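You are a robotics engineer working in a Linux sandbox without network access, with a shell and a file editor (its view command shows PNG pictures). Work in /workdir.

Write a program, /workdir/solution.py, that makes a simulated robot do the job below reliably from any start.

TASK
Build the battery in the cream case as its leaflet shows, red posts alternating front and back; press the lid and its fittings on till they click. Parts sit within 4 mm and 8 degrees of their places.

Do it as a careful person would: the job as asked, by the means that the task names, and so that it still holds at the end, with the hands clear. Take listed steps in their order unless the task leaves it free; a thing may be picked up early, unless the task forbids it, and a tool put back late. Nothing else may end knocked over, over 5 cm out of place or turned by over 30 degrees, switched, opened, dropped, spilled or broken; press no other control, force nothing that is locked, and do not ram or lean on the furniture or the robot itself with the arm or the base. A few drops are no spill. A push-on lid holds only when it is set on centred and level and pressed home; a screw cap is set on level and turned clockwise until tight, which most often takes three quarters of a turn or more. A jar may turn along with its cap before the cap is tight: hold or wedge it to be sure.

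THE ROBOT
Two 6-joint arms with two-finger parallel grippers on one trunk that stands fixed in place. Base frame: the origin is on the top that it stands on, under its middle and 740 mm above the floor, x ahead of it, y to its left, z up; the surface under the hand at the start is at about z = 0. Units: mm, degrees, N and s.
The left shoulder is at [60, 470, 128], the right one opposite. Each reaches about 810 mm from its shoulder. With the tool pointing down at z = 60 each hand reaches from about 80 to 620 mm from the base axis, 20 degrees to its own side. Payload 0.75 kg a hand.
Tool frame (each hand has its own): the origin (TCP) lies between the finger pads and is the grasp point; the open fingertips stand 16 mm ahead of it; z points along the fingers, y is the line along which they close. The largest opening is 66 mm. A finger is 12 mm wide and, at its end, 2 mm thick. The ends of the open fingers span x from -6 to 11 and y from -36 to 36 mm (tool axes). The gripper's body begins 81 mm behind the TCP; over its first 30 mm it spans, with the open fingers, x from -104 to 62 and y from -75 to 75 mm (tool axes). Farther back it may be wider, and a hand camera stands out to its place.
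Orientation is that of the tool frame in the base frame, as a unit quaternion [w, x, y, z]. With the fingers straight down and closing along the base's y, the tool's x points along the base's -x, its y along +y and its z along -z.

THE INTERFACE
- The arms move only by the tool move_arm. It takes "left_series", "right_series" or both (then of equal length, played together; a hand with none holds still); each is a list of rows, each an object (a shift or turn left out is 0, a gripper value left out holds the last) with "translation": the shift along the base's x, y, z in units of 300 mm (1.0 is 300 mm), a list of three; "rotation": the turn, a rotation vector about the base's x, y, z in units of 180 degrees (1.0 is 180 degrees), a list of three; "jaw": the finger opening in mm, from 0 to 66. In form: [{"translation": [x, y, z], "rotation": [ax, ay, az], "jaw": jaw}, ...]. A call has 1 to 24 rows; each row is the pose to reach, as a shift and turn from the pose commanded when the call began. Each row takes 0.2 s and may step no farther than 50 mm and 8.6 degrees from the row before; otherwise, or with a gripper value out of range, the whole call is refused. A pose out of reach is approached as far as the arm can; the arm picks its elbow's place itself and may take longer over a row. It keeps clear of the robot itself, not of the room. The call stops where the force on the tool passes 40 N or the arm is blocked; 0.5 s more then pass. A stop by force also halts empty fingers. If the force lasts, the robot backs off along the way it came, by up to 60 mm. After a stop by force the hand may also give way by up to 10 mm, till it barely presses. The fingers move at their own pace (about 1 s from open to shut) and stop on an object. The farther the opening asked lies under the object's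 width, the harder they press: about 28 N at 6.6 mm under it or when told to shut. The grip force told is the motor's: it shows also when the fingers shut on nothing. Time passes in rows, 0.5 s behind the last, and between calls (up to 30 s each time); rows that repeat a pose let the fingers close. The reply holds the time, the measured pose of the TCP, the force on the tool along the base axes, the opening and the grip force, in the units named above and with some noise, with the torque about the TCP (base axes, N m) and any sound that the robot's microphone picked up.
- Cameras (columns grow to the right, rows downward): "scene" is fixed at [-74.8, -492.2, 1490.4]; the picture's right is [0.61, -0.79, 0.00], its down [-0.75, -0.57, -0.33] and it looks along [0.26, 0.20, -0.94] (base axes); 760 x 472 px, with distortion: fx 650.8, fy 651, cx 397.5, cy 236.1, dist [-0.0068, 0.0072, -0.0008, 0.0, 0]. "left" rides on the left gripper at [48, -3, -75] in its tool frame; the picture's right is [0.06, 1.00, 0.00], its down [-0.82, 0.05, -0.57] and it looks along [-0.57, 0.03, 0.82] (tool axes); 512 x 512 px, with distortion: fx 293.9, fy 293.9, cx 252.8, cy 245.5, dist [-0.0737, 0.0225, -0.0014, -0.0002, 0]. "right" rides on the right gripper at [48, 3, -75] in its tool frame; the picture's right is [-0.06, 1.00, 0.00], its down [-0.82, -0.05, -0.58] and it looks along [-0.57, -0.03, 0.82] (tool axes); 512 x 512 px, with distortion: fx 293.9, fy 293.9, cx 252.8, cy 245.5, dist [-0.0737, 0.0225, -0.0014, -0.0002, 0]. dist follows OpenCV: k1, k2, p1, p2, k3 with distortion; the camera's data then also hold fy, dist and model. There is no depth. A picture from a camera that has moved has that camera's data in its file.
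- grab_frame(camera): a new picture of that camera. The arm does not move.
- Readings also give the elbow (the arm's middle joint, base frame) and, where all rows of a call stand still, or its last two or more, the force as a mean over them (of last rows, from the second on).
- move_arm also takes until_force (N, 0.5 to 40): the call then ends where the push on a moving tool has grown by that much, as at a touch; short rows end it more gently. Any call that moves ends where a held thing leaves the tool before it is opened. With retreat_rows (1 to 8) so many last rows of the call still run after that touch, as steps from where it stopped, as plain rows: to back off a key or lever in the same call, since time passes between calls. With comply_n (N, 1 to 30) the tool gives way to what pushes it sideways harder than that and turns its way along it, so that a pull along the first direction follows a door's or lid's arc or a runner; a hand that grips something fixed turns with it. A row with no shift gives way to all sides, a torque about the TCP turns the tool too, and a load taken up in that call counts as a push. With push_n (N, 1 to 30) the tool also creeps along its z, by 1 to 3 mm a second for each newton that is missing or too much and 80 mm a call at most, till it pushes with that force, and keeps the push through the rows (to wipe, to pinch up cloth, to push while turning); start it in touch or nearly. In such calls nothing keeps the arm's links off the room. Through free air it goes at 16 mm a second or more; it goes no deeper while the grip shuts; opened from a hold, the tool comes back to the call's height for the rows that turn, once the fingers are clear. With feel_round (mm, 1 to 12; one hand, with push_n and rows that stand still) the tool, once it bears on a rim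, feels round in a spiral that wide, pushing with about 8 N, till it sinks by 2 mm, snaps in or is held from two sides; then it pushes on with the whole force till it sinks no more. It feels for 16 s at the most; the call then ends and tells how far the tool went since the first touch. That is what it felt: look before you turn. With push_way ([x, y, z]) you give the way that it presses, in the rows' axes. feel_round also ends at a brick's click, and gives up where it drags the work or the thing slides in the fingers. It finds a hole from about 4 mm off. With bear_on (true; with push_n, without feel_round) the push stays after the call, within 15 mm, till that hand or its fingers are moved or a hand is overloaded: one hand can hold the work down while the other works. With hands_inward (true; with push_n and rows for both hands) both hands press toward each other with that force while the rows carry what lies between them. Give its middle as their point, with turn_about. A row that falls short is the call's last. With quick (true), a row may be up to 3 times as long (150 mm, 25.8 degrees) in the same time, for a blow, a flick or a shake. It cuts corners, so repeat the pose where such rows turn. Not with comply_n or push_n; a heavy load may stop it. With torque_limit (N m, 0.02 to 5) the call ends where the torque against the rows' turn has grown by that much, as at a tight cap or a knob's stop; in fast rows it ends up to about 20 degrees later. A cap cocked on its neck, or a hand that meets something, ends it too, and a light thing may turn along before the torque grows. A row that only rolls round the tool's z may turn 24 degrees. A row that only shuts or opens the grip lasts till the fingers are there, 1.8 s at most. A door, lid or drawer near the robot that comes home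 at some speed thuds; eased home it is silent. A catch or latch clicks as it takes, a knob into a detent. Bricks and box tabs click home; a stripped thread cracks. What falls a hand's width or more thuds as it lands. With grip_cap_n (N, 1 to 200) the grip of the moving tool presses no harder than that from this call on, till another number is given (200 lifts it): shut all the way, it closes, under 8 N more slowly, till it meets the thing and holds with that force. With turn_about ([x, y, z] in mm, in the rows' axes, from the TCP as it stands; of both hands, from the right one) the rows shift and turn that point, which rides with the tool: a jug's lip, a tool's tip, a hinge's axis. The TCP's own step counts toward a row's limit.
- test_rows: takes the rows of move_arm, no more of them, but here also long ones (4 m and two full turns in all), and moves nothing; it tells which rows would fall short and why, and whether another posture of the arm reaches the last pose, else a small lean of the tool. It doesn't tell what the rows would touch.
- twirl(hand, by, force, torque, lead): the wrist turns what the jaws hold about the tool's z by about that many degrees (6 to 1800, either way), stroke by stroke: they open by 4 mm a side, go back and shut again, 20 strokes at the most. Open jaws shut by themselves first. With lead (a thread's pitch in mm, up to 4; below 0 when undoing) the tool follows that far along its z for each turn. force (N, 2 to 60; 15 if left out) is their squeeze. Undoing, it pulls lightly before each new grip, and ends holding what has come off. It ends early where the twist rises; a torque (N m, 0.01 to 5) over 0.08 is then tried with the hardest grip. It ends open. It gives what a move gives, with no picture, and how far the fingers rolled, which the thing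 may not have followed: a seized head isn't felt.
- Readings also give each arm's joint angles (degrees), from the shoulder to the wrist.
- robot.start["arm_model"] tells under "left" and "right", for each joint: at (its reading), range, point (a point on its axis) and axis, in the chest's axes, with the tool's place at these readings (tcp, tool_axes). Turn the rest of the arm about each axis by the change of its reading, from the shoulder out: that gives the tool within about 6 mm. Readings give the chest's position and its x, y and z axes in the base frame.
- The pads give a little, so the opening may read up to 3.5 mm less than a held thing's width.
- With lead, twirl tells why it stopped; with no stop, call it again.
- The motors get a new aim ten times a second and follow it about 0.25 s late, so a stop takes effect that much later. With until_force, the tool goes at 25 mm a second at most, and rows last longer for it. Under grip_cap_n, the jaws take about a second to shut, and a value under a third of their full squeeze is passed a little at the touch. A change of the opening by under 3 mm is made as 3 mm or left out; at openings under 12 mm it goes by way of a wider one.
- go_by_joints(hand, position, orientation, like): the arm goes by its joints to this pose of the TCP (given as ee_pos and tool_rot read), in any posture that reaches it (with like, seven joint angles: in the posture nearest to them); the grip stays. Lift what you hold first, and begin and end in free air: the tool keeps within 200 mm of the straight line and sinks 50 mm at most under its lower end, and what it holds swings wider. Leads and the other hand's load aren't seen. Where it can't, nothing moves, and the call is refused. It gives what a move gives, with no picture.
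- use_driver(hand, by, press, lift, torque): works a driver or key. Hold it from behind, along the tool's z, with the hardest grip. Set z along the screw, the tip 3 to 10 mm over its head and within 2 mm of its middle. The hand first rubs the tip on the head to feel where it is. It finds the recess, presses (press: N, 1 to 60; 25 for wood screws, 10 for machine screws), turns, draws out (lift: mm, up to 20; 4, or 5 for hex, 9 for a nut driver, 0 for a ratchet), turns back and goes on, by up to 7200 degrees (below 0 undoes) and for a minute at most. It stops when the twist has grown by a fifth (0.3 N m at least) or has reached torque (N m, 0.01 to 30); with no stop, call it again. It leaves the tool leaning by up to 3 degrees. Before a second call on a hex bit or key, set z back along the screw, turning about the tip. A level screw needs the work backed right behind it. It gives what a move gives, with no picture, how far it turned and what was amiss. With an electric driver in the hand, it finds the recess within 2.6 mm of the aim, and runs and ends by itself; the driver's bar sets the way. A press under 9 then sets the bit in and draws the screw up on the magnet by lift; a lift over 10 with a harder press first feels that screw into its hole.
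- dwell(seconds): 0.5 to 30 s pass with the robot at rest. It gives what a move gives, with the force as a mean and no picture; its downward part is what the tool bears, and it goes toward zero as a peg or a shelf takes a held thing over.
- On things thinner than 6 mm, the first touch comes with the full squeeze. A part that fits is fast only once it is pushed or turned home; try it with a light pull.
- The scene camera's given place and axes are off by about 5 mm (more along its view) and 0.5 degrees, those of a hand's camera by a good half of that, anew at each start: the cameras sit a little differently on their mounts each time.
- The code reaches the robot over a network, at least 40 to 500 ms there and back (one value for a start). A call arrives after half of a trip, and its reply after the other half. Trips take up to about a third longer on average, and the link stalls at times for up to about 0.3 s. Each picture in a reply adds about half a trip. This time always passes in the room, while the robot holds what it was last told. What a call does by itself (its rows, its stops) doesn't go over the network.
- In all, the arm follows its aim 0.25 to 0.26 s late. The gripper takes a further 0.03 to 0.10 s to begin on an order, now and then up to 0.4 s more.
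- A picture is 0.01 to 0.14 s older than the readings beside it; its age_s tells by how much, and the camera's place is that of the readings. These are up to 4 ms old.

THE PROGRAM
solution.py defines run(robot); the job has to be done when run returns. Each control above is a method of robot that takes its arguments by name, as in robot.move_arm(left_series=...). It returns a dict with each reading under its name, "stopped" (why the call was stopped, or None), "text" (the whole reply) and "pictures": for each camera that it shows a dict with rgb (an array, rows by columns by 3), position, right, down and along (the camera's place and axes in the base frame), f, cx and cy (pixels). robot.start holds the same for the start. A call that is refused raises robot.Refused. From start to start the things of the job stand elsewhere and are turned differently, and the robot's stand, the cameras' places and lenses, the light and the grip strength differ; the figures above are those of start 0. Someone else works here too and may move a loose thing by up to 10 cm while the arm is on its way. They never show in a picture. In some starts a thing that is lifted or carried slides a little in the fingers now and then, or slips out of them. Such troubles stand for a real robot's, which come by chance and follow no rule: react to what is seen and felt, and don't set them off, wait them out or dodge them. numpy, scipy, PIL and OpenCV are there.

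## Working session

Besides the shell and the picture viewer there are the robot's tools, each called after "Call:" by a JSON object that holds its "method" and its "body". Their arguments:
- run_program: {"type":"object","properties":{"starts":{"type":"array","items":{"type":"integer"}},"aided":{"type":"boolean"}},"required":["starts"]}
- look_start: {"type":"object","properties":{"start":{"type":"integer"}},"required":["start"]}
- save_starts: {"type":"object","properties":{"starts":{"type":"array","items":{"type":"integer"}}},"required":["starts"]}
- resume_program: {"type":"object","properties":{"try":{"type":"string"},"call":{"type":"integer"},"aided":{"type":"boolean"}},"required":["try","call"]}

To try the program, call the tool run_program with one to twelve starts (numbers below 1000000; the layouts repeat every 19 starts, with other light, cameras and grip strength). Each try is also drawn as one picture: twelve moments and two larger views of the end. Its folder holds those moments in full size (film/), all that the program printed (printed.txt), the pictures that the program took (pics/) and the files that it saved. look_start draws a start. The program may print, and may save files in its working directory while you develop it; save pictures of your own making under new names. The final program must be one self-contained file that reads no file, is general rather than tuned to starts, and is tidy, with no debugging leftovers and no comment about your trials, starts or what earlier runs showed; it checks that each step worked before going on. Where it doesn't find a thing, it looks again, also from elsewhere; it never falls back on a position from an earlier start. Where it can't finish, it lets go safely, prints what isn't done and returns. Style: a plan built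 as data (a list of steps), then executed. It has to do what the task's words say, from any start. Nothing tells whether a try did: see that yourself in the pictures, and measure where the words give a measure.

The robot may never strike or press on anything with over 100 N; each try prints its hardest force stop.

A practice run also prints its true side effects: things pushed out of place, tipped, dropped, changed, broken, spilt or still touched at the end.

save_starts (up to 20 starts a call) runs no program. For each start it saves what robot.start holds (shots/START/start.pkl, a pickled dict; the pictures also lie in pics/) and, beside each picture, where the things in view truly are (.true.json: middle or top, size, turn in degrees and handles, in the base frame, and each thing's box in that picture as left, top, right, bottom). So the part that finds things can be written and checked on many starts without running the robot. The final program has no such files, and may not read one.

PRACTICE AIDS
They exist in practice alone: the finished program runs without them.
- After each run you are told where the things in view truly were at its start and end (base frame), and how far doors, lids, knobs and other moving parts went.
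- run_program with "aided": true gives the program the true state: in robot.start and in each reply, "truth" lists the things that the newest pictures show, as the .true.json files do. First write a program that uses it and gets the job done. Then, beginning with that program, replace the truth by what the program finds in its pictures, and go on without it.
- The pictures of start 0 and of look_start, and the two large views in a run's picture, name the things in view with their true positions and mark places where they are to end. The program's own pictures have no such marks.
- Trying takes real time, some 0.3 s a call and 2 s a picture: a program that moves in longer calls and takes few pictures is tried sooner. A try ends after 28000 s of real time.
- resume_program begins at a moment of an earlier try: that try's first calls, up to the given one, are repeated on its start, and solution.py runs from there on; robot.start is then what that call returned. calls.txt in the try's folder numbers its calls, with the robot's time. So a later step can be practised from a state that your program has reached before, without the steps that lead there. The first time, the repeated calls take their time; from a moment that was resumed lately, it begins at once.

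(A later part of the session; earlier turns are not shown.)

```bash
cd /workdir/dev/parts; cat p3*.py; cat p2*.py
```

```text
# ---------------------------------------------------------------- moving an arm

LIGHT = np.array([1, 0, 0, 1, 1, 1], bool)  # the joints that bear little weight
SHAKE = np.radians([.6, -.6, .5, -.5, .4, -.4, .3, -.3, .2, -.2, 0])


class Trouble(Exception):
    """A step did not go as meant."""


class Arm:
    """One arm, moved between true poses. Its aim leads the joints by their sag and their friction."""

    def __init__(self, robot, hand):
        self.robot, self.hand = robot, hand
        self.model = Calibration(hand, robot.start)
        self.trim, self.shaken = np.zeros(6), np.zeros(6, bool)
        self.load, self.squeeze = 0., 200
        self.wall = -565
        self.clicks = 0
        self.note(robot.start)
        self.aim, self.adrift = self.q, True

    def note(self, reply):
        self.reply = reply
        self.q = backward(self.hand, read_pose(reply, self.hand))
        self.width = reply[self.hand + '_width']
        self.listen(reply)

    def listen(self, reply):
        """Counts the catches that were heard to take, less those that let go again."""
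        heard = str(reply.get('heard'))
        self.clicks += heard.count('snap') + heard.count('click') - heard.count('pop')

    @property
    def tool(self):
        return self.model.tool(self.q)

    def elbow_room(self, q):
        """How far the upper arm's corner, which swings out behind the shoulder, keeps from the wall at the right."""
        return SHOULDER[self.hand][1] + 300 * np.sin(q[1]) * np.sin(q[0]) - 45 - self.wall

    def anchor(self, T):
        """Goes to a pose by the robot's own planner, after which the commanded pose is known."""
        turn = Rotation.from_matrix(T[:3, :3]).as_quat()[[3, 0, 1, 2]]
        self.note(self.robot.go_by_joints(hand=self.hand, position=T[:3, 3].tolist(), orientation=turn.tolist()))
        self.aim, self.adrift = backward(self.hand, T), False

    def levers(self, q, point):
        """How a point that rides with the tool shifts, and how the tool turns, with each joint."""
        tool, frames = self.model.chain(q)
        axes = np.array([F[:3, k] for F, k in zip(frames, AXES)])
        return np.c_[np.cross(axes, apply(tool, point) - np.array(frames)[:6, :3, 3]), axes].T

    def play(self, q):
        """Middle and half width of the band in which each joint comes to rest beside its aim."""
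        fore = abs(np.sin(q[1] + q[2]))
        shoulder = .1 + (.58 + .34 * self.load) * abs(np.sin(q[1] + .2) + fore)
        elbow = .1 + (.36 + .4 * self.load) * fore
        roll, pitch = -self.levers(q, (0, 0, 0))[2, 3:5] / HAND_LENGTH * np.add((.45, .2), .72 * self.load)
        return (np.radians([.05, shoulder, elbow, roll - .03, pitch - .08, 0]) + self.trim,
                np.radians([.14, .12 + .55 * shoulder, .15 + .42 * elbow, .17, .22, .25]))

    def rows(self, aims):
        origin = forward(self.hand, self.aim)
        return [{'translation': ((T[:3, 3] - origin[:3, 3]) / 300).tolist(),
                 'rotation': (Rotation.from_matrix(T[:3, :3] @ origin[:3, :3].T).as_rotvec() / np.pi).tolist()}
                for T in (forward(self.hand, aim) for aim in aims)]

    def send(self, aims, jaw=None, **options):
        """One call. False where it was stopped or fell short; after that the aim is only a guess."""
        rows = self.rows(aims)
        if jaw is not None:
            rows = [dict(row, jaw=float(np.clip(jaw, 0, 66))) for row in rows]
        self.note(self.robot.move_arm(**{self.hand + '_series': rows}, **options))
        done = not self.reply['stopped'] and 'out of reach' not in self.reply['text']
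        self.aim = aims[-1]
        if not done:
            self.aim, self.adrift = self.q - (0 if 'measured one' in self.reply['text'] else self.play(self.q)[0]), True
        return done

    def allows(self, path):
        """Whether the robot would follow these joint angles without meeting itself."""
        picks = np.unique(np.linspace(0, len(path) - 1, 24).round().astype(int))
        try:
            reply = self.robot.test_rows(**{self.hand + '_series': self.rows([path[i] for i in picks])})
        except self.robot.Refused:
            return True
        return 'would fall short' not in reply['text']

    def split(self, a, b, mm=36, degrees=7.):
        """Even steps from one set of joint angles to another, none too long for a row."""
        count = 1
        while True:
            path = [a + (b - a) * i / count for i in range(count + 1)]
            poses = [forward(self.hand, q) for q in path]
            worst = np.max([np.divide(apart(A, B), (mm, degrees)) for A, B in zip(poses, poses[1:])])
            pace = np.clip((np.degrees(min(a[2], b[2])) - 30) / 4, 2.5, 12)
            worst = max(worst, (np.degrees(abs(b - a)) / (12, 12, pace, 12, 12, 12)).max() / count)
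            if worst <= 1:
                return path[1:]
            count = int(count * worst) + 1

    def straight(self, A, B, step=30):
        distance, angle = apart(A, B)
        count = int(max(distance / step, angle / 6)) + 1
        return [self.model.joints(between(A, B, (i + 1) / count)) for i in range(count)]

    def follow(self, path, jaw=None, free=True):
        """Runs through a list of joint angles. In free air it learns how far the joints now sag."""
        start = last = self.q
        way, aims, self.shaken = np.zeros(6), [self.aim], np.zeros(6, bool)
        for q in path:
            moves = abs(q - last) > np.radians(.15)
            way, last = np.where(moves, np.sign(q - last), way), np.where(moves, q, last)
            sag, band = self.play(q)
            aims += self.split(aims[-1], q - sag + way * band, 48, 8.3)
        for first in range(1, len(aims), 21):
            if not self.send(aims[first:first + 21], jaw):
                return False
        if free:
            self.learn(way * ((self.q - start) * way > np.radians(.8)))
        return True

    def learn(self, way):
        if self.adrift:
            return
        sag, band = self.play(self.q)
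        lag = self.q - self.aim - sag
        self.trim = self.trim + ~LIGHT * np.where(way != 0, .5 * (lag + way * band), lag - lag.clip(-band, band))

    def line(self, T, step=30, free=True):
        return self.follow(self.straight(self.tool, T, step), free=free)

    def nudge(self, turn, free=True, shake=False):
        """Turns some joints a little, their play taken up first; the others are left without strain.
        Those to shake swing about their aim, ever less, and so come to rest right on it."""
        sag, band = self.play(self.q)
        way, pull = np.sign(turn), self.aim + sag - self.q
        pull = np.where(way == 0, pull.clip(-.5 * band, .5 * band), way * np.maximum(pull * way, .9 * band))
        aim = self.q - sag + np.where(shake, 0, pull) + turn
        done = self.send(self.split(self.aim, aim, 10) + [aim + swing * shake for swing in SHAKE if np.any(shake)])
        if free and not done:
            raise Trouble('the %s hand has met something' % self.hand)
        if free:
            self.learn(way * (np.arange(6) == 2))

    def sink(self, point, mm):
        """Lowers a point that rides with the tool by the shoulder alone."""
        self.nudge(-np.eye(6)[1] * mm / self.levers(self.q, point)[2, 1], free=False)

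    def correct(self, T, point, above=0., within=1., span=30., finely=False):
        """One correction toward a pose, judged at a point that rides with the tool and a span around it. With above,
        the point is to stay that much higher, where the shoulder alone can lower it. True where none was needed.
        Elbow and forearm make no small turns well, so the wrist makes up for them."""
        self.trim = self.trim + .7 * self.shaken * (self.q - self.aim - self.play(self.q)[0])
        low = self.q.copy()
        for _ in range(3):
            tool, J = self.model.tool(low), self.levers(low, point)
            miss = np.r_[apply(T, point) - apply(tool, point), untwist(T @ inv(tool))[3:]]
            low[1] += miss[2] / J[2, 1]
        if np.linalg.norm(miss[:3]) > 30 or np.linalg.norm(miss[3:]) > .3:
            raise Trouble('the %s hand is far from where it should be' % self.hand)
        turn, shake = np.zeros(6), LIGHT & finely & (not self.shaken.any())
        if np.linalg.norm(miss * (1, 1, 0, 0, 0, span)) > within or np.degrees(np.linalg.norm(miss[3:5])) > 1.5 or shake.any():
            used = abs(np.linalg.solve(J, miss)) >= np.radians([0, 0, .8 * np.cos(low[3]) ** 2, .5, 0, 0])
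            weights = np.array([1, 1, 1, 10, 10, 100])
            turn[used] = np.linalg.lstsq(weights[:, None] * J[:, used], weights * miss, rcond=None)[0]
            matters = abs(turn) * np.linalg.norm(J.T * (1, 1, 1, 40, 40, span), axis=1) > .4 * within
            shake |= LIGHT & finely & matters
            turn[LIGHT & ~matters & ~shake] = 0
        turn[1] += low[1] - self.q[1] + above / J[2, 1]
        if abs(turn[1] * J[2, 1]) < .8 + min(.25 * above, 2):
            turn[1] = 0
        if turn.any():
            self.shaken = shake if shake.any() else self.shaken & (turn == 0)
            self.nudge(turn, shake=shake)
        return not turn.any()

    def settle(self, T, point=(0, 0, 0), within=1.2, rounds=4):
        return any(self.correct(T, point, 0, within) for _ in range(rounds))

    def press(self, point):
        """Pushes straight down ever harder, each joint by its share so that the tool does not tilt, till
        something clicks; then eases off."""
        aim, felt, clicks = self.q - self.play(self.q)[0], 0, self.clicks
        for force in (12, 19, 25, 29, 32, 35):
            aim = aim - SOFTNESS * self.levers(self.q, point)[2] / 1000 * np.clip(force - felt, 0, 12)
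            tool = self.tool #dev
            done = self.send(self.split(self.aim, aim, 8) + [aim])
            felt = self.reply[self.hand + '_wrist_force'][2]
            note('   press', force, self.reply[self.hand + '_wrist_force'], tw(inv(tool) @ self.tool), self.clicks)
            if self.clicks > clicks or not done:
                break
        self.send(self.split(self.aim, .4 * self.aim + .6 * (self.q - self.play(self.q)[0])))

    def jaws(self, width, force=200):
        self.send([self.aim] * 2, width, **({} if force == self.squeeze else {'grip_cap_n': force}))
        self.squeeze = force
        return self.width

    def look(self, margin=4):
        """A new picture of this arm's camera, with the fingers masked."""
        reply = self.robot.grab_frame(camera=self.hand)
        picture = reply['pictures'][self.hand]
        self.listen(reply)
        self.q = backward(self.hand, camera_pose(picture) @ inv(self.model.mount))
        view = View(picture, self.tool @ self.model.eye)
        view.mask_fingers(self.model.eye, self.width, margin)
        view.q, view.hand = self.q, self.hand
        return view


# ---------------------------------------------------------------- shapes, as solids and as edges to be seen

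ANY = np.zeros(3)
BRIGHT = np.array([.577, .577, .577])
RED = np.array([.816, -.408, -.408])
GREEN = np.array([-.408, .816, -.408])
BLUE = np.array([-.707, 0, .707])
YELLOW = np.array([.408, .408, -.816])


class Shape:
    """Boxes and upright cylinders, with edge points: place, tangent, outward, colour inside less outside."""

    def __init__(self, tint=ANY):
        self.tint = tint
        self.boxes, self.cylinders, self.flanks, self.edges = [], [], [], []

    def edge(self, points, tangent, outward, hue):
        self.edges.append(np.hstack(np.broadcast_arrays(points, tangent, outward, hue)))

    def line(self, a, b, outward, gap, hue=ANY):
        a, b = np.array(a, float), np.array(b, float)
        length = np.linalg.norm(b - a)
        share = np.linspace(0, 1, max(int(length / gap), 2) + 2)[1:-1, None]
        self.edge(a + share * (b - a), (b - a) / length, outward, hue)

    def frame(self, x0, x1, y0, y1, z, gap, hue=ANY):
        for x, y, side in ((x0, y0, -1), (x1, y1, 1)):
            self.line((x0, y, z), (x1, y, z), (0, side, 0), gap, hue)
            self.line((x, y0, z), (x, y1, z), (side, 0, 0), gap, hue)

    def ring(self, x, y, z, r, count, hue=ANY):
        a = (np.arange(count) + .5) * 2 * np.pi / count
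        outward = np.c_[np.cos(a), np.sin(a), 0 * a]
        self.edge(outward * r + (x, y, z), np.c_[-np.sin(a), np.cos(a), 0 * a], outward, hue)

    def box(self, x0, x1, y0, y1, z0, z1, gap=None, top=ANY, foot=True):
        self.boxes.append(((x0, y0, z0), (x1, y1, z1)))
        if gap:
            self.frame(x0, x1, y0, y1, z1, gap, top)
            if foot:
                self.frame(x0, x1, y0, y1, z0, gap)
            for x in (x0, x1):
                for y in (y0, y1):
                    self.line((x, y, z0), (x, y, z1), (x - (x0 + x1) / 2, y - (y0 + y1) / 2, 0), gap)

    def cylinder(self, x, y, r, z0, z1, count=0, top=True, foot=False):
        self.cylinders.append((x, y, r, z0, z1))
        if count:
            self.flanks.append((x, y, r, z0, z1, max(2, int(count * (z1 - z0) / (7 * r)))))
            for z, shown in ((z0, foot), (z1, top)):
                if shown:
                    self.ring(x, y, z, r, count)

    def distance(self, points):
        """How far each point lies outside the solids; below 0 within."""
        gaps = []
        if self.boxes:
            B = np.array(self.boxes, float)
            gaps.append(np.maximum(B[:, 0] - points[:, None], points[:, None] - B[:, 1]))
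        if self.cylinders:
            C, z = np.array(self.cylinders, float), points[:, 2:]
            side = np.linalg.norm(points[:, None, :2] - C[:, :2], axis=2) - C[:, 2]
            gaps.append(np.stack([side, np.maximum(C[:, 3] - z, z - C[:, 4]), side * 0 - 1e3], 2))
        gaps = np.concatenate(gaps, 1)
        return (np.linalg.norm(gaps.clip(0), axis=2) + gaps.max(2).clip(None, 0)).min(1)

    def edge_points(self, eye):
        rows = list(self.edges)
        for x, y, r, z0, z1, count in self.flanks:
            distance = np.hypot(eye[0] - x, eye[1] - y)
            if distance > 1.5 * r:
                for a in np.arctan2(eye[1] - y, eye[0] - x) + np.arccos(r / distance) * np.array([-1, 1]):
                    row = np.tile([x + r * np.cos(a), y + r * np.sin(a), 0, 0, 0, 1, np.cos(a), np.sin(a), 0, 0, 0, 0], (count, 1))
                    row[:, 2] = np.linspace(z0, z1, count + 2)[1:-1]
                    rows.append(row)
        return np.vstack(rows)

    def hides(self, eye, points, grow=-.2, reach=1.):
        """Whether a solid lies on the ray from the eye to each point (farther, with a reach over 1)."""
        D = points - eye
        D = np.where(abs(D) < 1e-9, 1e-9, D)
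        hidden = np.zeros(len(points), bool)
        if self.boxes:
            B = np.array(self.boxes, float)
            a, b = (B[:, 0] - grow - eye) / D[:, None], (B[:, 1] + grow - eye) / D[:, None]
            enter, leave = np.minimum(a, b).max(2), np.maximum(a, b).min(2)
            hidden |= ((enter < leave) & (enter < reach) & (leave > 0)).any(1)
        if self.cylinders:
            C = np.array(self.cylinders, float)
            e = eye[:2] - C[:, :2]
            A, B = (D[:, :2] ** 2).sum(1)[:, None], D[:, :2] @ e.T
            square = B * B - A * ((e * e).sum(1) - (C[:, 2] + grow) ** 2)
            root = np.sqrt(np.maximum(square, 0))
            a, b = (C[:, 3] - grow - eye[2]) / D[:, 2:], (C[:, 4] + grow - eye[2]) / D[:, 2:]
            enter = np.maximum((-B - root) / A, np.minimum(a, b))
            leave = np.minimum((root - B) / A, np.maximum(a, b))
            hidden |= ((square > 0) & (enter < leave) & (enter < reach) & (leave > 0)).any(1)
        return hidden


# A finger in sections along the tool's z: z, x from, x to, and its inner and outer y beyond half the opening.
FINGER = [(16, -3, 8.5, 0, 2), (0, -9, 14, 1.5, 11), (-20, -17, 20, 3.5, 19), (-45, -26, 30, 6, 26), (-62, -26, 30, 7, 26)]


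class View:
    """A picture with its lens and the camera's true pose."""

    def __init__(self, picture, T):
        self.T, self.q, self.hand, self.labels = T, None, None, None
        self.rgb = picture['rgb']
        self.size = np.array(self.rgb.shape[1::-1])
        self.focal = np.array([picture['f'], picture.get('fy', picture['f'])])
        self.centre = np.array([picture['cx'], picture['cy']])
        self.lens = np.array(picture['dist'], float)
        self.masked = np.zeros(self.rgb.shape[:2], np.uint8)

    def project(self, points):
        """Pixels of points given in the camera's frame."""
        z = np.maximum(points[..., 2], 1.)
        x, y = points[..., 0] / z, points[..., 1] / z
        r = np.minimum(x * x + y * y, 4)
        k1, k2, p1, p2, k3 = self.lens
        gain = 1 + r * (k1 + r * (k2 + r * k3))
        return self.centre + self.focal * np.stack([x * gain + 2 * p1 * x * y + p2 * (r + 2 * x * x),
                                                    y * gain + p1 * (r + 2 * y * y) + 2 * p2 * x * y], -1)

    def pixels(self, points):
        return self.project(apply(inv(self.T), points))

    def rays(self, pixels):
        K = np.array([[self.focal[0], 0, self.centre[0]], [0, self.focal[1], self.centre[1]], [0, 0, 1]])
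        flat = cv2.undistortPoints(np.array(pixels, float).reshape(-1, 1, 2), K, self.lens).reshape(-1, 2)
        return np.c_[flat, np.ones(len(flat))] @ self.T[:3, :3].T

    def on_level(self, pixels, z):
        rays = self.rays(pixels)
        return self.T[:3, 3] + rays * (z - self.T[2, 3]) / np.minimum(rays[:, 2:], -.05)

    def shows(self, pixels):
        u, v = np.moveaxis(np.clip(np.round(pixels), 0, self.size - 1).astype(int), -1, 0)
        return (pixels > 3).all(-1) & (pixels < self.size - 4).all(-1) & (self.masked[v, u] == 0)

    def mask_fingers(self, eye, width, margin):
        for side in (-1, 1):
            for pair in zip(FINGER, FINGER[1:]):
                corners = [(x, side * (width / 2 + y), z) for z, x0, x1, y0, y1 in pair for x in (x0, x1) for y in (y0, y1)]
                corners = apply(inv(eye), corners)
                pixels = self.project(corners) if corners[:, 2].min() > 25 else self.centre + .9 * self.focal * corners[:, :2] / np.maximum(corners[:, 2:], 3)
                cv2.fillConvexPoly(self.masked, cv2.convexHull(np.round(pixels).astype(np.int32)), 1)
        self.masked = cv2.dilate(self.masked, cv2.getStructuringElement(cv2.MORPH_ELLIPSE, (2 * margin + 1,) * 2))


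def sample(image, pixels):
    grid = pixels.reshape(len(pixels), -1, 2).astype(np.float32)
    found = cv2.remap(image, grid[..., 0], grid[..., 1], cv2.INTER_LINEAR, borderMode=cv2.BORDER_REPLICATE)
    return found.reshape(pixels.shape[:-1] + image.shape[2:]).astype(np.float32)


# ---------------------------------------------------------------- fitting a shape to pictures

def outline(view, shape, T, others=()):
    """The edge points that the view should show: places, pixels, outward normals and colour steps."""
    seen = inv(view.T) @ T
    eye = inv(seen)[:3, 3]
    rows = shape.edge_points(eye)
    points = apply(seen, rows[:, :3])
    rows = rows[(points[:, 2] > 20) & view.shows(view.project(points))]
    rows = rows[~shape.hides(eye, rows[:, :3])]
    for other, where in others:
        relative = inv(where) @ T
        rows = rows[~other.hides(apply(relative, eye), apply(relative, rows[:, :3]), grow=.7)]
    ray = rows[:, :3] - eye
    across = np.cross(ray / np.linalg.norm(ray, axis=1, keepdims=True), rows[:, 3:6])
    length = np.linalg.norm(across, axis=1)
    rows, across = rows[length > .2], (across / (length[:, None] + 1e-9))[length > .2]
    places, hues = rows[:, :3], rows[:, 9:]
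    across *= np.where((across * rows[:, 6:9]).sum(1) < 0, -1, 1)[:, None]
    before, behind = (shape.hides(eye, places + step * across, grow=0, reach=9.) for step in (.4, -.4))
    rim = (before != behind) & ~hues.any(1)
    hues = np.where(rim[:, None], shape.tint, hues)
    across[rim & before] *= -1
    pixels = view.project(apply(seen, places))
    along = view.project(apply(seen, places + .1 * rows[:, 3:6])) - pixels
    normals = np.c_[along[:, 1], -along[:, 0]] / (np.linalg.norm(along, axis=1, keepdims=True) + 1e-12)
    normals *= np.sign(((view.project(apply(seen, places + .1 * across)) - pixels) * normals).sum(1))[:, None]
    return places, pixels, normals, hues


def nearest_steps(view, pixels, normals, hues, width):
    """For each edge point, how far along its normal the picture has a fitting step, and how clear that is."""
    offsets = np.arange(-int(2 * width) - 2, int(2 * width) + 2.1, .5)
    grid = pixels[:, None] + offsets[:, None] * normals[:, None]
    along = np.c_[-normals[:, 1], normals[:, 0]][:, None]
    colours = cv2.GaussianBlur(sum(sample(view.rgb, grid + k * along) for k in (-1, 0, 1)) / 3, (7, 1), 1.2)
    steps = (colours[:, :-4] - colours[:, 4:]) / 2
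    strength = np.where(hues.any(1)[:, None], (steps * hues[:, None]).sum(2), np.linalg.norm(steps, axis=2))
    a, b, c = strength[:, :-2], strength[:, 1:-1], strength[:, 2:]
    contrast = np.maximum(b, 0) / (colours[:, 3:-3].mean(2) + 30)
    merit = ((b >= a) & (b > c) & (contrast > .012)) * contrast / (contrast + .05) * np.exp(-.5 * (offsets[3:-3] / width) ** 2)
    best = np.arange(len(merit)), merit.argmax(1)
    a, b, c, contrast = a[best], b[best], c[best], contrast[best]
    return (offsets[3:-3][best[1]] + .25 * (a - c) / np.minimum(a - 2 * b + c, -1e-6),
            (merit[best] > 0) * contrast / (contrast + .03))


class Fit:
    def __init__(self, T, covariance, score, count):
        self.T, self.covariance, self.score, self.count = T, covariance, score, count
        self.evidence = (score - .35) * count


def refine(views, shape, guess, doubt, others=(), start=None, widths=(3, 2, 1.5, 1, 1)):
    """Draws the shape onto the edges of the pictures. The score is the share of its edges that were found."""
    T, firm = guess if start is None else start, np.linalg.inv(doubt)
    for width in widths:
        found = []
        for view in views:
            places, pixels, normals, hues = outline(view, shape, T, others)
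            if len(places):
                seen = inv(view.T) @ T
                slope = np.stack([((view.project(apply(seen, places + .01 * axis)) - pixels) * normals).sum(1) / .01
                                  for axis in np.eye(3)], 1)
                found.append(np.column_stack([slope, np.cross(places, slope), *nearest_steps(view, pixels, normals, hues, width)]))
        if sum(map(len, found)) < 8:
            return Fit(guess, doubt, 0, 0)
        found = np.vstack(found)
        J, offset, clear = found[:, :6], found[:, 6], found[:, 7]
        step, pull = np.zeros(6), firm @ untwist(inv(guess) @ T)
        for _ in range(3):
            weight = clear / (1 + ((offset - J @ step) / (.6 * width)) ** 2) ** 2
            H = J.T @ (weight[:, None] * J) + firm
            step = np.linalg.solve(H, J.T @ (weight * offset) - pull)
        T = T @ twist(step)
    return Fit(T, np.linalg.inv(H), (clear * (abs(offset - J @ step) < 1)).mean(), len(found))


def search(views, shape, guess, doubt, others=(), tries=1200, seed=0):
    """Tries many poses around a guess, coarse to fine, and gives the one whose edges lie best."""
    rng, edges = np.random.default_rng(seed), []
    for view in views:
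        places, _, normals, hues = outline(view, shape, guess, others)
        chosen = rng.permutation(len(places))[:int(140 / len(views) ** .6)]
        if len(chosen) >= 8:
            edges.append((view, places[chosen], normals[chosen].astype(np.float32), hues[chosen].astype(np.float32)))
    root, middle, scatter, best = np.linalg.cholesky(doubt), np.zeros(6), np.eye(6), np.zeros((1, 6))
    for blur in (3, 2, 1.5, 1) if edges else ():
        draws = middle + rng.standard_normal((tries, 6)) @ scatter.T
        draws[0] = middle
        moves, steps = draws @ root.T, []
        turns = Rotation.from_rotvec(moves[:, 3:]).as_matrix().transpose(0, 2, 1)
        for view, places, normals, hues in edges:
            image = cv2.GaussianBlur(view.rgb.astype(np.float32), (0, 0), blur)
            scale = blur / 8 / (image @ np.full((3, 1), 1 / 3, np.float32) + 30)
            pixels = view.project(apply(inv(view.T) @ guess, places @ turns + moves[:, None, :3]).astype(np.float32))
            du, dv = (sample(cv2.Sobel(image, -1, *order) * scale, pixels) for order in ((1, 0), (0, 1)))
            inward = -du * normals[:, :1] - dv * normals[:, 1:]
            askew = np.linalg.norm(dv * normals[:, :1] - du * normals[:, 1:], axis=2)
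            steps.append(np.where(hues.any(1), (inward * hues).sum(2) - .3 * askew, np.linalg.norm(inward, axis=2) - askew).clip(0))
        steps = np.hstack(steps)
        best = draws[np.argsort(.004 * (draws ** 2).sum(1) - (steps / (steps + .06)).mean(1))[:15]]
        middle = best[:3].mean(0)
        scatter = np.linalg.cholesky(.04 * (best - middle).T @ (best - middle) + .03 * scatter @ scatter.T + 1e-6 * np.eye(6))
    return guess @ twist(root @ best[0])


def locate(views, shape, guess, doubt, others=(), good=.6, searches=2, widths=(3, 2, 1.5, 1, 1)):
    """Refines a guess and, while that fits badly, searches around it."""
    best = refine(views, shape, guess, doubt, others, widths=widths)
    for seed in range(searches):
        if best.score >= good:
            break
        start = search(views[-4:], shape, guess, doubt, others, seed=seed)
        best = max(best, refine(views, shape, guess, doubt, others, start), key=lambda fit: fit.score)
    return best
```

```bash
cd /workdir/dev; cat parts/p4*.py | head -60; cat wrap.py rec.py k2.py k4.py crop.py; ls ../runs | tail -30; df -h /workdir | tail -1
```

```text
# ---------------------------------------------------------------- the battery's parts
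# Each frame has its origin under the part's middle. The case's x runs from + to -; its label faces -y.

CELL_X = (np.arange(6) - 2.5) * 28
POST_Y = 22


def case_shape():
    shape = Shape()
    shape.box(-85.3, 85.3, -40.8, 40.8, 0, 92)
    shape.frame(-85.3, 85.3, -40.8, 40.8, 92, 4, BRIGHT)
    shape.frame(-85.3, 85.3, -40.8, 40.8, 0, 8)
    for x in (-85.3, 85.3):
        for y in (-40.8, 40.8):
            shape.line((x, y, 0), (x, y, 92), (x, y, 0), 8)
    for x in CELL_X:
        shape.frame(x - 12.55, x + 12.55, -38.1, 38.1, 92, 4.5, -BRIGHT)
    return shape


def pack_shape():
    """The red post is at -y."""
    shape = Shape()
    shape.box(-11.5, 11.5, -36, 36, 0, 70)
    shape.box(-10.1, 10.1, -37, 37, 0, 73)
    shape.frame(-11.5, 11.5, -36, 36, 0, 3.5)
    for side in (-1, 1):
        for x in (-11.5, 11.5):
            shape.line((x, 36 * side, 0), (x, 36 * side, 70), (x, 36 * side, 0), 6)
        y = side * POST_Y
        shape.box(-11, 11, y - 6, y + 6, 70, 78)
        shape.box(-11.5, 11.5, y - 7, y + 7, 77.8, 82.8)
        shape.frame(-11.5, 11.5, y - 7, y + 7, 82.8, 2.7)
        if side < 0:
            shape.frame(-11.5, 11.5, y - 7, y + 7, 77.8, 2.7, RED)
        shape.cylinder(0, y, 6.8, 82.8, 87.8)
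        shape.ring(0, y, 87.8, 6.8, 14)
        shape.cylinder(0, y, 4, 87.8, 102.5, 14)
    return shape


def link_shape():
    shape = Shape()
    shape.box(-23, 23, -8.5, 8.5, 0, 10, 2.5)
    for x in (-14, 14):
        shape.ring(x, 0, 10, 5, 22)
    return shape


def pillar_shape():
    shape = Shape()
    shape.cylinder(0, 0, 7.7, 0, 19, 24, top=False, foot=True)
    shape.cylinder(0, 0, 7.4, 19, 38, 24)
    shape.cylinder(0, 0, 5.7, 38, 40)
    shape.ring(0, 0, 40, 5.7, 14)
    shape.ring(0, 0, 0, 5, 18, -BRIGHT)
    return shape

"""dev wrapper: records, checkpoints"""
import lab,pickle,time,traceback,os,numpy as np
from lab import Rec,note,tw
def instrument():
    S={}
    import signal
    def boom(*a): raise Exception('cpu guard')
    try: signal.signal(signal.SIGPROF,boom); signal.setitimer(signal.ITIMER_PROF,500)
    except Exception as e: note('no timer',e)
    look=lab.Arm.look; vf=open('views.pkl','wb')
    def look2(self,margin=4):
        v=look(self,margin); F=S.get('F')
        parts=[(p.kind,p.T,p.lost,p.on is not None,p is F.held) for p in F.bench.parts] if F else []
        if F and F.held: parts=[(k,F.plan.arm.tool@F.in_hand if h else T,l,o,h) for k,T,l,o,h in parts]
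        pickle.dump((Rec.now.n,self.hand,v.T,self.model.eye,self.width,margin,parts),vf); vf.flush(); return v
    lab.Arm.look=look2
    init=lab.Fitter.__init__
    def init2(self,b): init(self,b); S['F']=self
    lab.Fitter.__init__=init2
    co=lab.Fitter.carry_out
    def co2(self,step,*a,**k):
        i=lab.PLAN.index(step); S['F']=self
        pickle.dump((Rec.now.n,self),open('ck%02d.pkl'%i,'wb'))
        note('STEP',i,step.name,'cpu %.0f'%time.process_time()); return co(self,step,*a,**k)
    lab.Fitter.carry_out=co2
    return S
def run(robot):
    rb=Rec(robot); S=instrument()
    try: lab.run(rb)
    except Exception: note(traceback.format_exc()); print(traceback.format_exc()[-600:])
    note('END cpu %.0f'%time.process_time())
    if 'F' in S: pickle.dump((rb.n,S['F']),open('ckend.pkl','wb'))
    robot.grab_frame(camera='scene')
def resume(robot,run,i,last=99):
    rb=Rec(robot); S=instrument(); n,F=pickle.load(open('/workdir/runs/%s/ck%02d.pkl'%(run,i),'rb')); rb.n=n; S['F']=F
    F.bench.left.robot=F.bench.right.robot=rb
    for a in (F.bench.left,F.bench.right): a.__dict__.setdefault("squeeze",200)
    try:
        for step in lab.PLAN[i:last+1]: F.carry_out(step)
    except Exception: note(traceback.format_exc()); print(traceback.format_exc()[-600:])
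    note('END'); robot.grab_frame(camera='scene')
import pickle,time,numpy as np
from kin import *
class Abort(Exception): pass
class Rec:
    now=None; calls=2200; wall=3300
    def __init__(s,robot,verbose=True):
        s.r=robot; s.start=robot.start; s.Refused=robot.Refused; s.f=open('log.pkl','wb'); s.n=0; s.last=robot.start; s.v=verbose
        s.k=0; s.t0=time.time(); s.c=0; s.b=open('rgb00.bin','wb'); s.dump('start',{},robot.start); Rec.now=s
    def dump(s,name,kw,r):
        r=dict(r); P={}
        for c,p in r.get('pictures',{}).items():
            if s.b.tell()>32e6: s.c+=1; s.b=open('rgb%02d.bin'%s.c,'wb')
            P[c]=dict(p,rgb=(s.c,s.b.tell(),p['rgb'].shape)); s.b.write(np.ascontiguousarray(p['rgb'],np.uint8).tobytes()); s.b.flush()
        r['pictures']=P; pickle.dump((name,kw,r),s.f); s.f.flush()
    def __getstate__(s): return {}
    def __setstate__(s,d): pass
    def __getattr__(s,name):
        if name.startswith('__'): raise AttributeError(name)
        def f(**kw):
            s.k+=1
            if s.k>Rec.calls or time.time()-s.t0>Rec.wall: raise Abort('guard')
            r=getattr(s.r,name)(**kw); s.n+=1
            if 'time' in r: s.last=r
            s.dump(name,kw,r)
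            return r
        return f
def load(path):
    out=[]
    with open(path,'rb') as f:
        while True:
            try: out.append(pickle.load(f))
            except (EOFError,pickle.UnpicklingError): break
    import os
    M={}
    for n,k,r in out:
        for p in r.get('pictures',{}).values():
            if len(p['rgb'])==3:
                c,o,sh=p['rgb']; b=os.path.dirname(path)+'/rgb%02d.bin'%c
                if os.path.exists(b):
                    if c not in M: M[c]=np.memmap(b,np.uint8,'r')
                    p['rgb']=np.asarray(M[c][o:o+int(np.prod(sh))]).reshape(sh)
    return out
class Mover:
    def __init__(s,rb,h): s.rb=rb; s.h=h; s.cmd=Tof(rb.start,h)
    def joints(s,T):
        r=s.rb.go_by_joints(hand=s.h,position=[float(v) for v in T[:3,3]],orientation=quat(T[:3,:3])); s.cmd=T.copy(); return r
    def path(s,Ts,jaw=None,**kw):
        rows=[]
        for T in Ts:
            row={'translation':[float(v) for v in (T[:3,3]-s.cmd[:3,3])/300],'rotation':[float(v) for v in Rot.from_matrix(T[:3,:3]@s.cmd[:3,:3].T).as_rotvec()/np.pi]}
            if jaw is not None: row['jaw']=float(jaw)
            rows.append(row)
        r=s.rb.move_arm(**{s.h+'_series':rows},**kw); s.cmd=Ts[-1].copy(); return r
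    def line(s,T,step=45,hold=0,**kw):
        A=s.cmd; rv=Rot.from_matrix(T[:3,:3]@A[:3,:3].T).as_rotvec(); d=T[:3,3]-A[:3,3]
        n=max(1,int(np.ceil(max(np.linalg.norm(d)/step,np.degrees(np.linalg.norm(rv))/8.4))))
        Ts=[pose(Rot.from_rotvec(rv*i/n).as_matrix()@A[:3,:3],A[:3,3]+d*i/n) for i in range(1,n+1)]+[T]*hold
        for i in range(0,len(Ts),24):
            r=s.path(Ts[i:i+24],**kw)
            if r['stopped']: break
        return r
from lab import *
import lab
def ck(run,i):
    n,F=pickle.load(open('/workdir/runs/%s/ck%02d.pkl'%(run,i),'rb')); lab.Arm.allows=lambda s,p:True; return n,F
if __name__=='__main__':
    i=int(sys.argv[2]); n,F=ck(sys.argv[1],i)
    for p in F.bench.loose(PLAN[i].kind):
        print(n,p.lost,tw(p.T))
        for pl in (F.plan_for_seat,F.plan_relay,F.plan_push):
            t=time.time(); r=pl(p,PLAN[i]); print('  ',pl.__name__,r and [np.r_[a[:3,3],tilt_of(a),from_trunk(a)] if isinstance(a,np.ndarray) else (a.arm.hand,round(a.cost,1)) for a in getattr(r,'args',[0,r])[1:]],round(time.time()-t,1))
from lab import *
import lab
lab.Arm.allows=lambda s,p:True
def end(run): return pickle.load(open('/workdir/runs/%s/ckend.pkl'%run,'rb'))[1]
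def why(F,arm,T,w,part):
    q=arm.model.joints(T); H=hand_points(w); obs=F.bench.obstacles(part); names=['table','wall','leaf']+[p.kind for p in F.bench.known(part)]
    r=[room(H,T,[o]) for o in obs]; i=int(np.argmin([x.min() for x in r]))
    return np.degrees(q).round(),'strain %.1f %.1f'%(strain(arm,T),strain(arm,shifted(T,z=35))),names[i],r[i].min().round(1),H[r[i].argmin(),:3].round(),'trunk %.0f'%from_trunk(T)
if __name__=='__main__':
    F=end('025_start15'); p=F.bench.loose('pack')[0]; arm=F.bench.left; print(tw(p.T)); k=KINDS['pack']
    G=F.grips(arm,p,k.grips+k.spare_grips); print(len(G))
    for pl in G:
        T=p.T@pl.hold; top,up,lo=F.way_in(arm,T,F.travel_height('pack',inv(pl.hold)))
        print(pl.grip.width,tilt_of(T).round(),*why(F,arm,T,pl.grip.opening,p),F.can_go(arm,T,pl.grip.opening,'pack',inv(pl.hold),F.bench.obstacles(p)),top[:3,3].round(),strain(arm,top),len(F.landings(arm,p,inv(pl.hold),68)))
    print([(q.kind,q.T[:2,3].round()) for q in F.bench.known(p) if np.linalg.norm(q.T[:3,3]-p.T[:3,3])<200])
    F=end('025_start11'); p=F.bench.loose('pack')[0]; print(tw(p.T),apply(p.T,(0,0,98)))
    for arm in (F.bench.right,F.bench.left):
        for hold,c in k.grips[0].holds[4:6]:
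            U=tipped_up(p.T)@hold; print(arm.hand,'U',*why(F,arm,U,68,p))
            for lean in (0,-30,30):
                R=U[:3,:3]@ry(np.radians(lean)); print('   ',lean,*why(F,arm,pose(R,apply(p.T,(0,0,98.5))-R@PADS),68,p))
    F=end('025_start6'); p=F.bench.loose('link')[0]; r=F.plan_push(p,PLAN[10]); print(tw(p.T),tw(F.bench.fixtures[1][1]),r and [(a[:3,3],from_trunk(a)) for a in r.args[1:]])
    print([ (i,r['text'][-60:]) for i,(n,k,r) in enumerate(load('/workdir/runs/025_start6/log.pkl')) if n=='test_rows' and i>570][:4])
"""crop.py RUN kind calls: crops round the held/nearest part of a kind, plain above and drawn below"""
from show import *
V=views(sys.argv[1]); kind=sys.argv[2]; k=float(os.environ.get('K',2)); R=int(os.environ.get('R',75)); A=[];B=[]
for c in map(int,sys.argv[3:]):
    n=min(V,key=lambda n:abs(n-c)); v=V[n]
    P=[(not held,np.linalg.norm(T[:3,3]-apply(v.T@inv(v.eye),(0,0,30))),T) for kd,T,lost,on,held in v.parts if kd==kind and T is not None]; T=min(P,key=lambda p:p[:2])[2]
    u=v.pixels(apply(T,KINDS[kind].middle)).clip(R,511-R).astype(int); sl=np.s_[int((u[1]-R)*k):int((u[1]+R)*k),int((u[0]-R)*k):int((u[0]+R)*k)]
    im=np.ascontiguousarray(draw(v,[(KINDS[kind].shape,T)],k,crop=False)[sl]); cv2.putText(im,str(n),(5,20),0,.6,(255,255,0),2); B.append(im)
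    A.append(cv2.resize(np.array(v.rgb),None,fx=k,fy=k,interpolation=cv2.INTER_CUBIC)[sl])
save(vcat([hcat(A),hcat(B)]) if os.environ.get('BOTH') else hcat(B))
017_start16
017_start2
017_start3
017_start4
017_start5
017_start9
018_start0
018_start1
018_start14
018_start3
019_start0
019_start1
019_start12
019_start14
019_start3
019_start4
019_start6
019_start7
020_start12
021_start12
022_start6
023_start10
023_start8
024_start10
025_start11
025_start15
025_start2
025_start5
025_start6
025_start9
/dev/vda        252G  4.3G   77G   6% /
```

```bash
cd /workdir/dev; cp -r parts parts_v25; cat ed.py; for r in ../runs/019_start{0,1,3,4,7,12} ../runs/023_start8 ../runs/025_start{2,5}; do echo $r $(awk '/STEP/{printf " |%s:", $3} /press/{printf "%s,", $3}' $r/notes.txt | sed 's/ |[0-9]*: |/ |/g' | cut -c1-260); done; head -3 ../runs/025_start2/notes.txt; grep -n "^def \|^class " parts/p1*.py
```

```text
def sub(f,a,b):
    f='/workdir/dev/parts/'+[x for x in __import__('os').listdir('/workdir/dev/parts') if x.startswith(f)][0]
    s=open(f).read(); assert s.count(a)==1,(f,s.count(a),a); open(f,'w').write(s.replace(a,b))
../runs/019_start0 |STEP: |STEP: |STEP: |STEP: |STEP: |STEP: |STEP: |STEP: |STEP: |STEP: |STEP: |STEP: |STEP: |STEP:press,press,press, |STEP:press,press, |STEP:press,press, |STEP:press,press, |STEP:press,press, |STEP:press,press,
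../runs/019_start1 |STEP: |STEP: |STEP: |STEP: |STEP: |STEP: |STEP: |STEP: |STEP: |STEP: |STEP: |STEP: |STEP: |STEP:press,press,press, |STEP:press,press, |STEP:press,press, |STEP:press,press, |STEP:press,press, |STEP:press,press,press,
../runs/019_start3 |STEP: |STEP: |STEP: |STEP: |STEP: |STEP: |STEP: |STEP: |STEP: |STEP: |STEP: |STEP: |STEP: |STEP:press,press,press,press,press,press,press,press,press,press,press,press,press,press,press,press,press, |STEP:press,press, |STEP:press,press, |STEP:press,press, |S
../runs/019_start4 |STEP: |STEP: |STEP: |STEP: |STEP: |STEP: |STEP: |STEP: |STEP: |STEP: |STEP: |STEP: |STEP: |STEP:press,press,press, |STEP:press,press,press,press,press,press,press,press, |STEP:press, |STEP:press,press, |STEP:press,press,press, |STEP:press,press,
../runs/019_start7 |STEP: |STEP: |STEP: |STEP: |STEP: |STEP: |STEP: |STEP: |STEP: |STEP: |STEP: |STEP: |STEP: |STEP:press,press,press, |STEP:press,press, |STEP:press, |STEP:press, |STEP:press,press, |STEP:press,press,press,
../runs/019_start12 |STEP: |STEP: |STEP: |STEP: |STEP: |STEP: |STEP: |STEP: |STEP: |STEP: |STEP: |STEP: |STEP: |STEP:press,press, |STEP:press,press, |STEP:press,press, |STEP:press, |STEP:press,press,press, |STEP:press,press,press,
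../runs/023_start8 |STEP: |STEP: |STEP: |STEP: |STEP: |STEP: |STEP: |STEP: |STEP: |STEP: |STEP: |STEP: |STEP: |STEP:press,press, |STEP:press, |STEP:press, |STEP:press,press,press,press,press,press, |STEP:press,press, |STEP:press,press,
../runs/025_start2 |STEP: |STEP: |STEP: |STEP: |STEP: |STEP: |STEP: |STEP: |STEP: |STEP: |STEP: |STEP: |STEP: |STEP:press,press, |STEP:press,press,press,press,press,press,press,press, |STEP:press,press, |STEP:press,press,press,press,press,press,press,press,press, |STEP:press,pr
../runs/025_start5 |STEP: |STEP: |STEP: |STEP: |STEP: |STEP: |STEP: |STEP: |STEP: |STEP: |STEP: |STEP: |STEP: |STEP:press,press, |STEP:press,press,press,press,press,press,press,press, |STEP:press,press, |STEP:press,press, |STEP:press,press,press,press,press,press,
   6    9   sighting 0.9 [0.]
   8   11   sighting 0.9 [0. 0.]
  10   15   sighting 0.91 [1. 2. 1.]
12:def rx(a):
17:def ry(a):
22:def rz(a):
27:def pose(R=None, p=(0, 0, 0)):
35:def place(x=0, y=0, z=0, yaw=0):
39:def inv(T):
43:def apply(T, points):
47:def twist(v):
51:def untwist(T):
55:def adjoint(T):
60:def shifted(T, x=0, y=0, z=0):
64:def between(A, B, share):
70:def apart(A, B):
76:def yaw_of(T):
80:def tilt_of(T):
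84:def spread(mm, degrees):
89:def carried(covariance, T):
94:def pointing(yaw=0, lean=0):
111:def forward(hand, q):
118:def backward(hand, T):
130:def read_pose(reply, hand):
135:def camera_pose(picture):
140:class Calibration:
```

```bash
cd /workdir/dev; awk '/STEP 14/,/STEP 15/' ../runs/025_start2/notes.txt | grep -v "base\|confirm" | cut -c1-130; awk '/STEP 16/,/STEP 17/' ../runs/025_start2/notes.txt | grep -v "base\|confirm" | cut -c1-130
```

```text
 723 1055 STEP 14 charge eye cpu 110
 723 1055   direct [ 511.55 -386.95    0.26   -0.04    0.01   -0.  ] 0.0 180
 740 1076   held 0.46 -> 0.47 [-0.06 -0.25  0.16 -0.45 -0.01 -0.  ]
 745 1088   see 0.58 [-0.59  0.01  8.87  0.15  0.64 -0.16]
 747 1091   held 0.43 -> 0.53 [ 0.09  0.33 -0.13 -0.02  0.07  0.  ]
 747 1091   see 0.53 [-1.07  1.19  1.51 -0.04 -0.18  0.15]
 749 1095   held 0.60 -> 0.66 [ 0.07  0.01 -0.21 -0.03  0.05 -0.  ]
 749 1095   see 0.66 [-1.14  0.85  3.03  0.29  0.27  0.07]
 751 1098   see 0.63 [0.57 0.01 6.59 0.16 0.35 0.18]
 752 1100   sunk 2.0 [-4.9, -9.2, 2.5]
 754 1101   lowered 0.62 [-0.49  0.43  5.31  0.23  0.48  0.13] [2.9, 6.2, 8.1] None
 755 1103    press 12 [1.4, 2.0, 13.4] [-0.12  0.59  0.   -0.15 -0.13  0.02] 1
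 756 1104    press 19 [-2.6, -3.7, 16.9] [-0.07 -0.03  1.72 -0.06  0.15  0.  ] 1
 757 1106    press 25 [0.9, 4.4, 30.2] [-0.    0.04  1.82 -0.21  0.09  0.11] 1
 758 1107    press 29 [2.9, 4.5, 29.5] [0. 0. 0. 0. 0. 0.] 1
 759 1108    press 32 [-3.2, -4.9, 28.5] [ 0.   -0.   -0.01 -0.04 -0.11 -0.11] 1
 760 1109    press 35 [-2.4, -4.2, -0.8] [-0.22  0.07 -0.   -0.   -0.    0.  ] 1
 764 1114   anchor jump [ 0.    0.17  0.7  -0.1   0.04 -0.25] 1114.2
 766 1116   inspect 0.83 38 [-0.22 -0.46  0.55  0.06  0.01  0.  ]
 771 1124    press 12 [0.2, 0.7, 14.0] [ 0.04  1.    1.51 -0.11  0.02  0.  ] 1
 772 1125    press 19 [1.4, 1.8, 19.6] [ 0.11  0.48  0.82 -0.23  0.03  0.  ] 2
 776 1129   inspect 0.82 30 [ 0.96 -0.04  0.26  0.01  0.09 -0.  ]
 776 1129 STEP 15 vent strip at the + end cpu 113
 808 1171 STEP 16 vent strip at the - end cpu 114
 808 1171   direct [ 306.83 -224.45   -1.4    -0.05    0.06    8.2 ] 2.5 150
 822 1188   held 0.51 -> 0.56 [-0.52  0.02 -0.27 -0.67 -0.13  0.26]
 827 1196   see 0.57 [-0.51  0.18  5.62  0.4  -0.07 -0.01]
 829 1200   see 0.58 [ 0.29  2.6   3.32 -0.31  0.15  0.21]
 831 1204   see 0.58 [ 0.19  0.94  3.32 -0.58  0.15 -0.2 ]
 833 1207   see 0.57 [ 0.15 -0.41  3.34 -0.85  0.16 -0.46]
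 834 1209   sunk 4.4 [-2.6, -2.0, 0.6]
 836 1210   lowered 0.66 [ 0.97 -0.55 -0.62 -0.25 -0.19  0.25] [-0.2, 1.4, 3.0] None
 837 1212    press 12 [3.7, 3.6, 12.8] [ 0.28  0.25 -0.06 -0.1  -0.09  0.4 ] 3
 838 1213    press 19 [1.4, 0.6, 20.8] [ 0.19 -0.01  0.   -0.08 -0.35  0.22] 3
 839 1214    press 25 [2.9, 2.4, 26.8] [ 0.18  0.13 -0.    0.06 -0.26  0.14] 3
 840 1215    press 29 [4.2, 4.7, 30.3] [0. 0. 0. 0. 0. 0.] 3
 841 1216    press 32 [1.6, 2.0, 30.6] [-0.    0.   -0.    0.03  0.01  0.1 ] 3
 842 1218    press 35 [-0.8, -2.7, 1.8] [-0.08 -0.16 -0.19  0.02 -0.36  0.15] 3
 846 1223   anchor jump [-0.01  0.49 -0.13 -0.01  0.03 -0.04] 1222.7
 848 1224   inspect 0.79 88 [ 0.39  0.01 -0.02 -0.11  0.4  -0.56]
 853 1231    press 12 [-1.2, -0.1, 15.1] [0.07 0.07 0.1  0.15 0.06 0.11] 3
 854 1232    press 19 [2.3, 5.5, 22.1] [ 0.06  0.22  0.11 -0.11  0.04 -0.  ] 3
 855 1233    press 25 [2.7, 5.2, 23.1] [ 0.07 -0.08  0.79 -0.04 -0.1   0.  ] 4
 859 1237   inspect 0.74 88 [ 0.25  0.36  0.07 -0.1   0.11 -0.81]
 859 1237 STEP 17 red cap cpu 116
```

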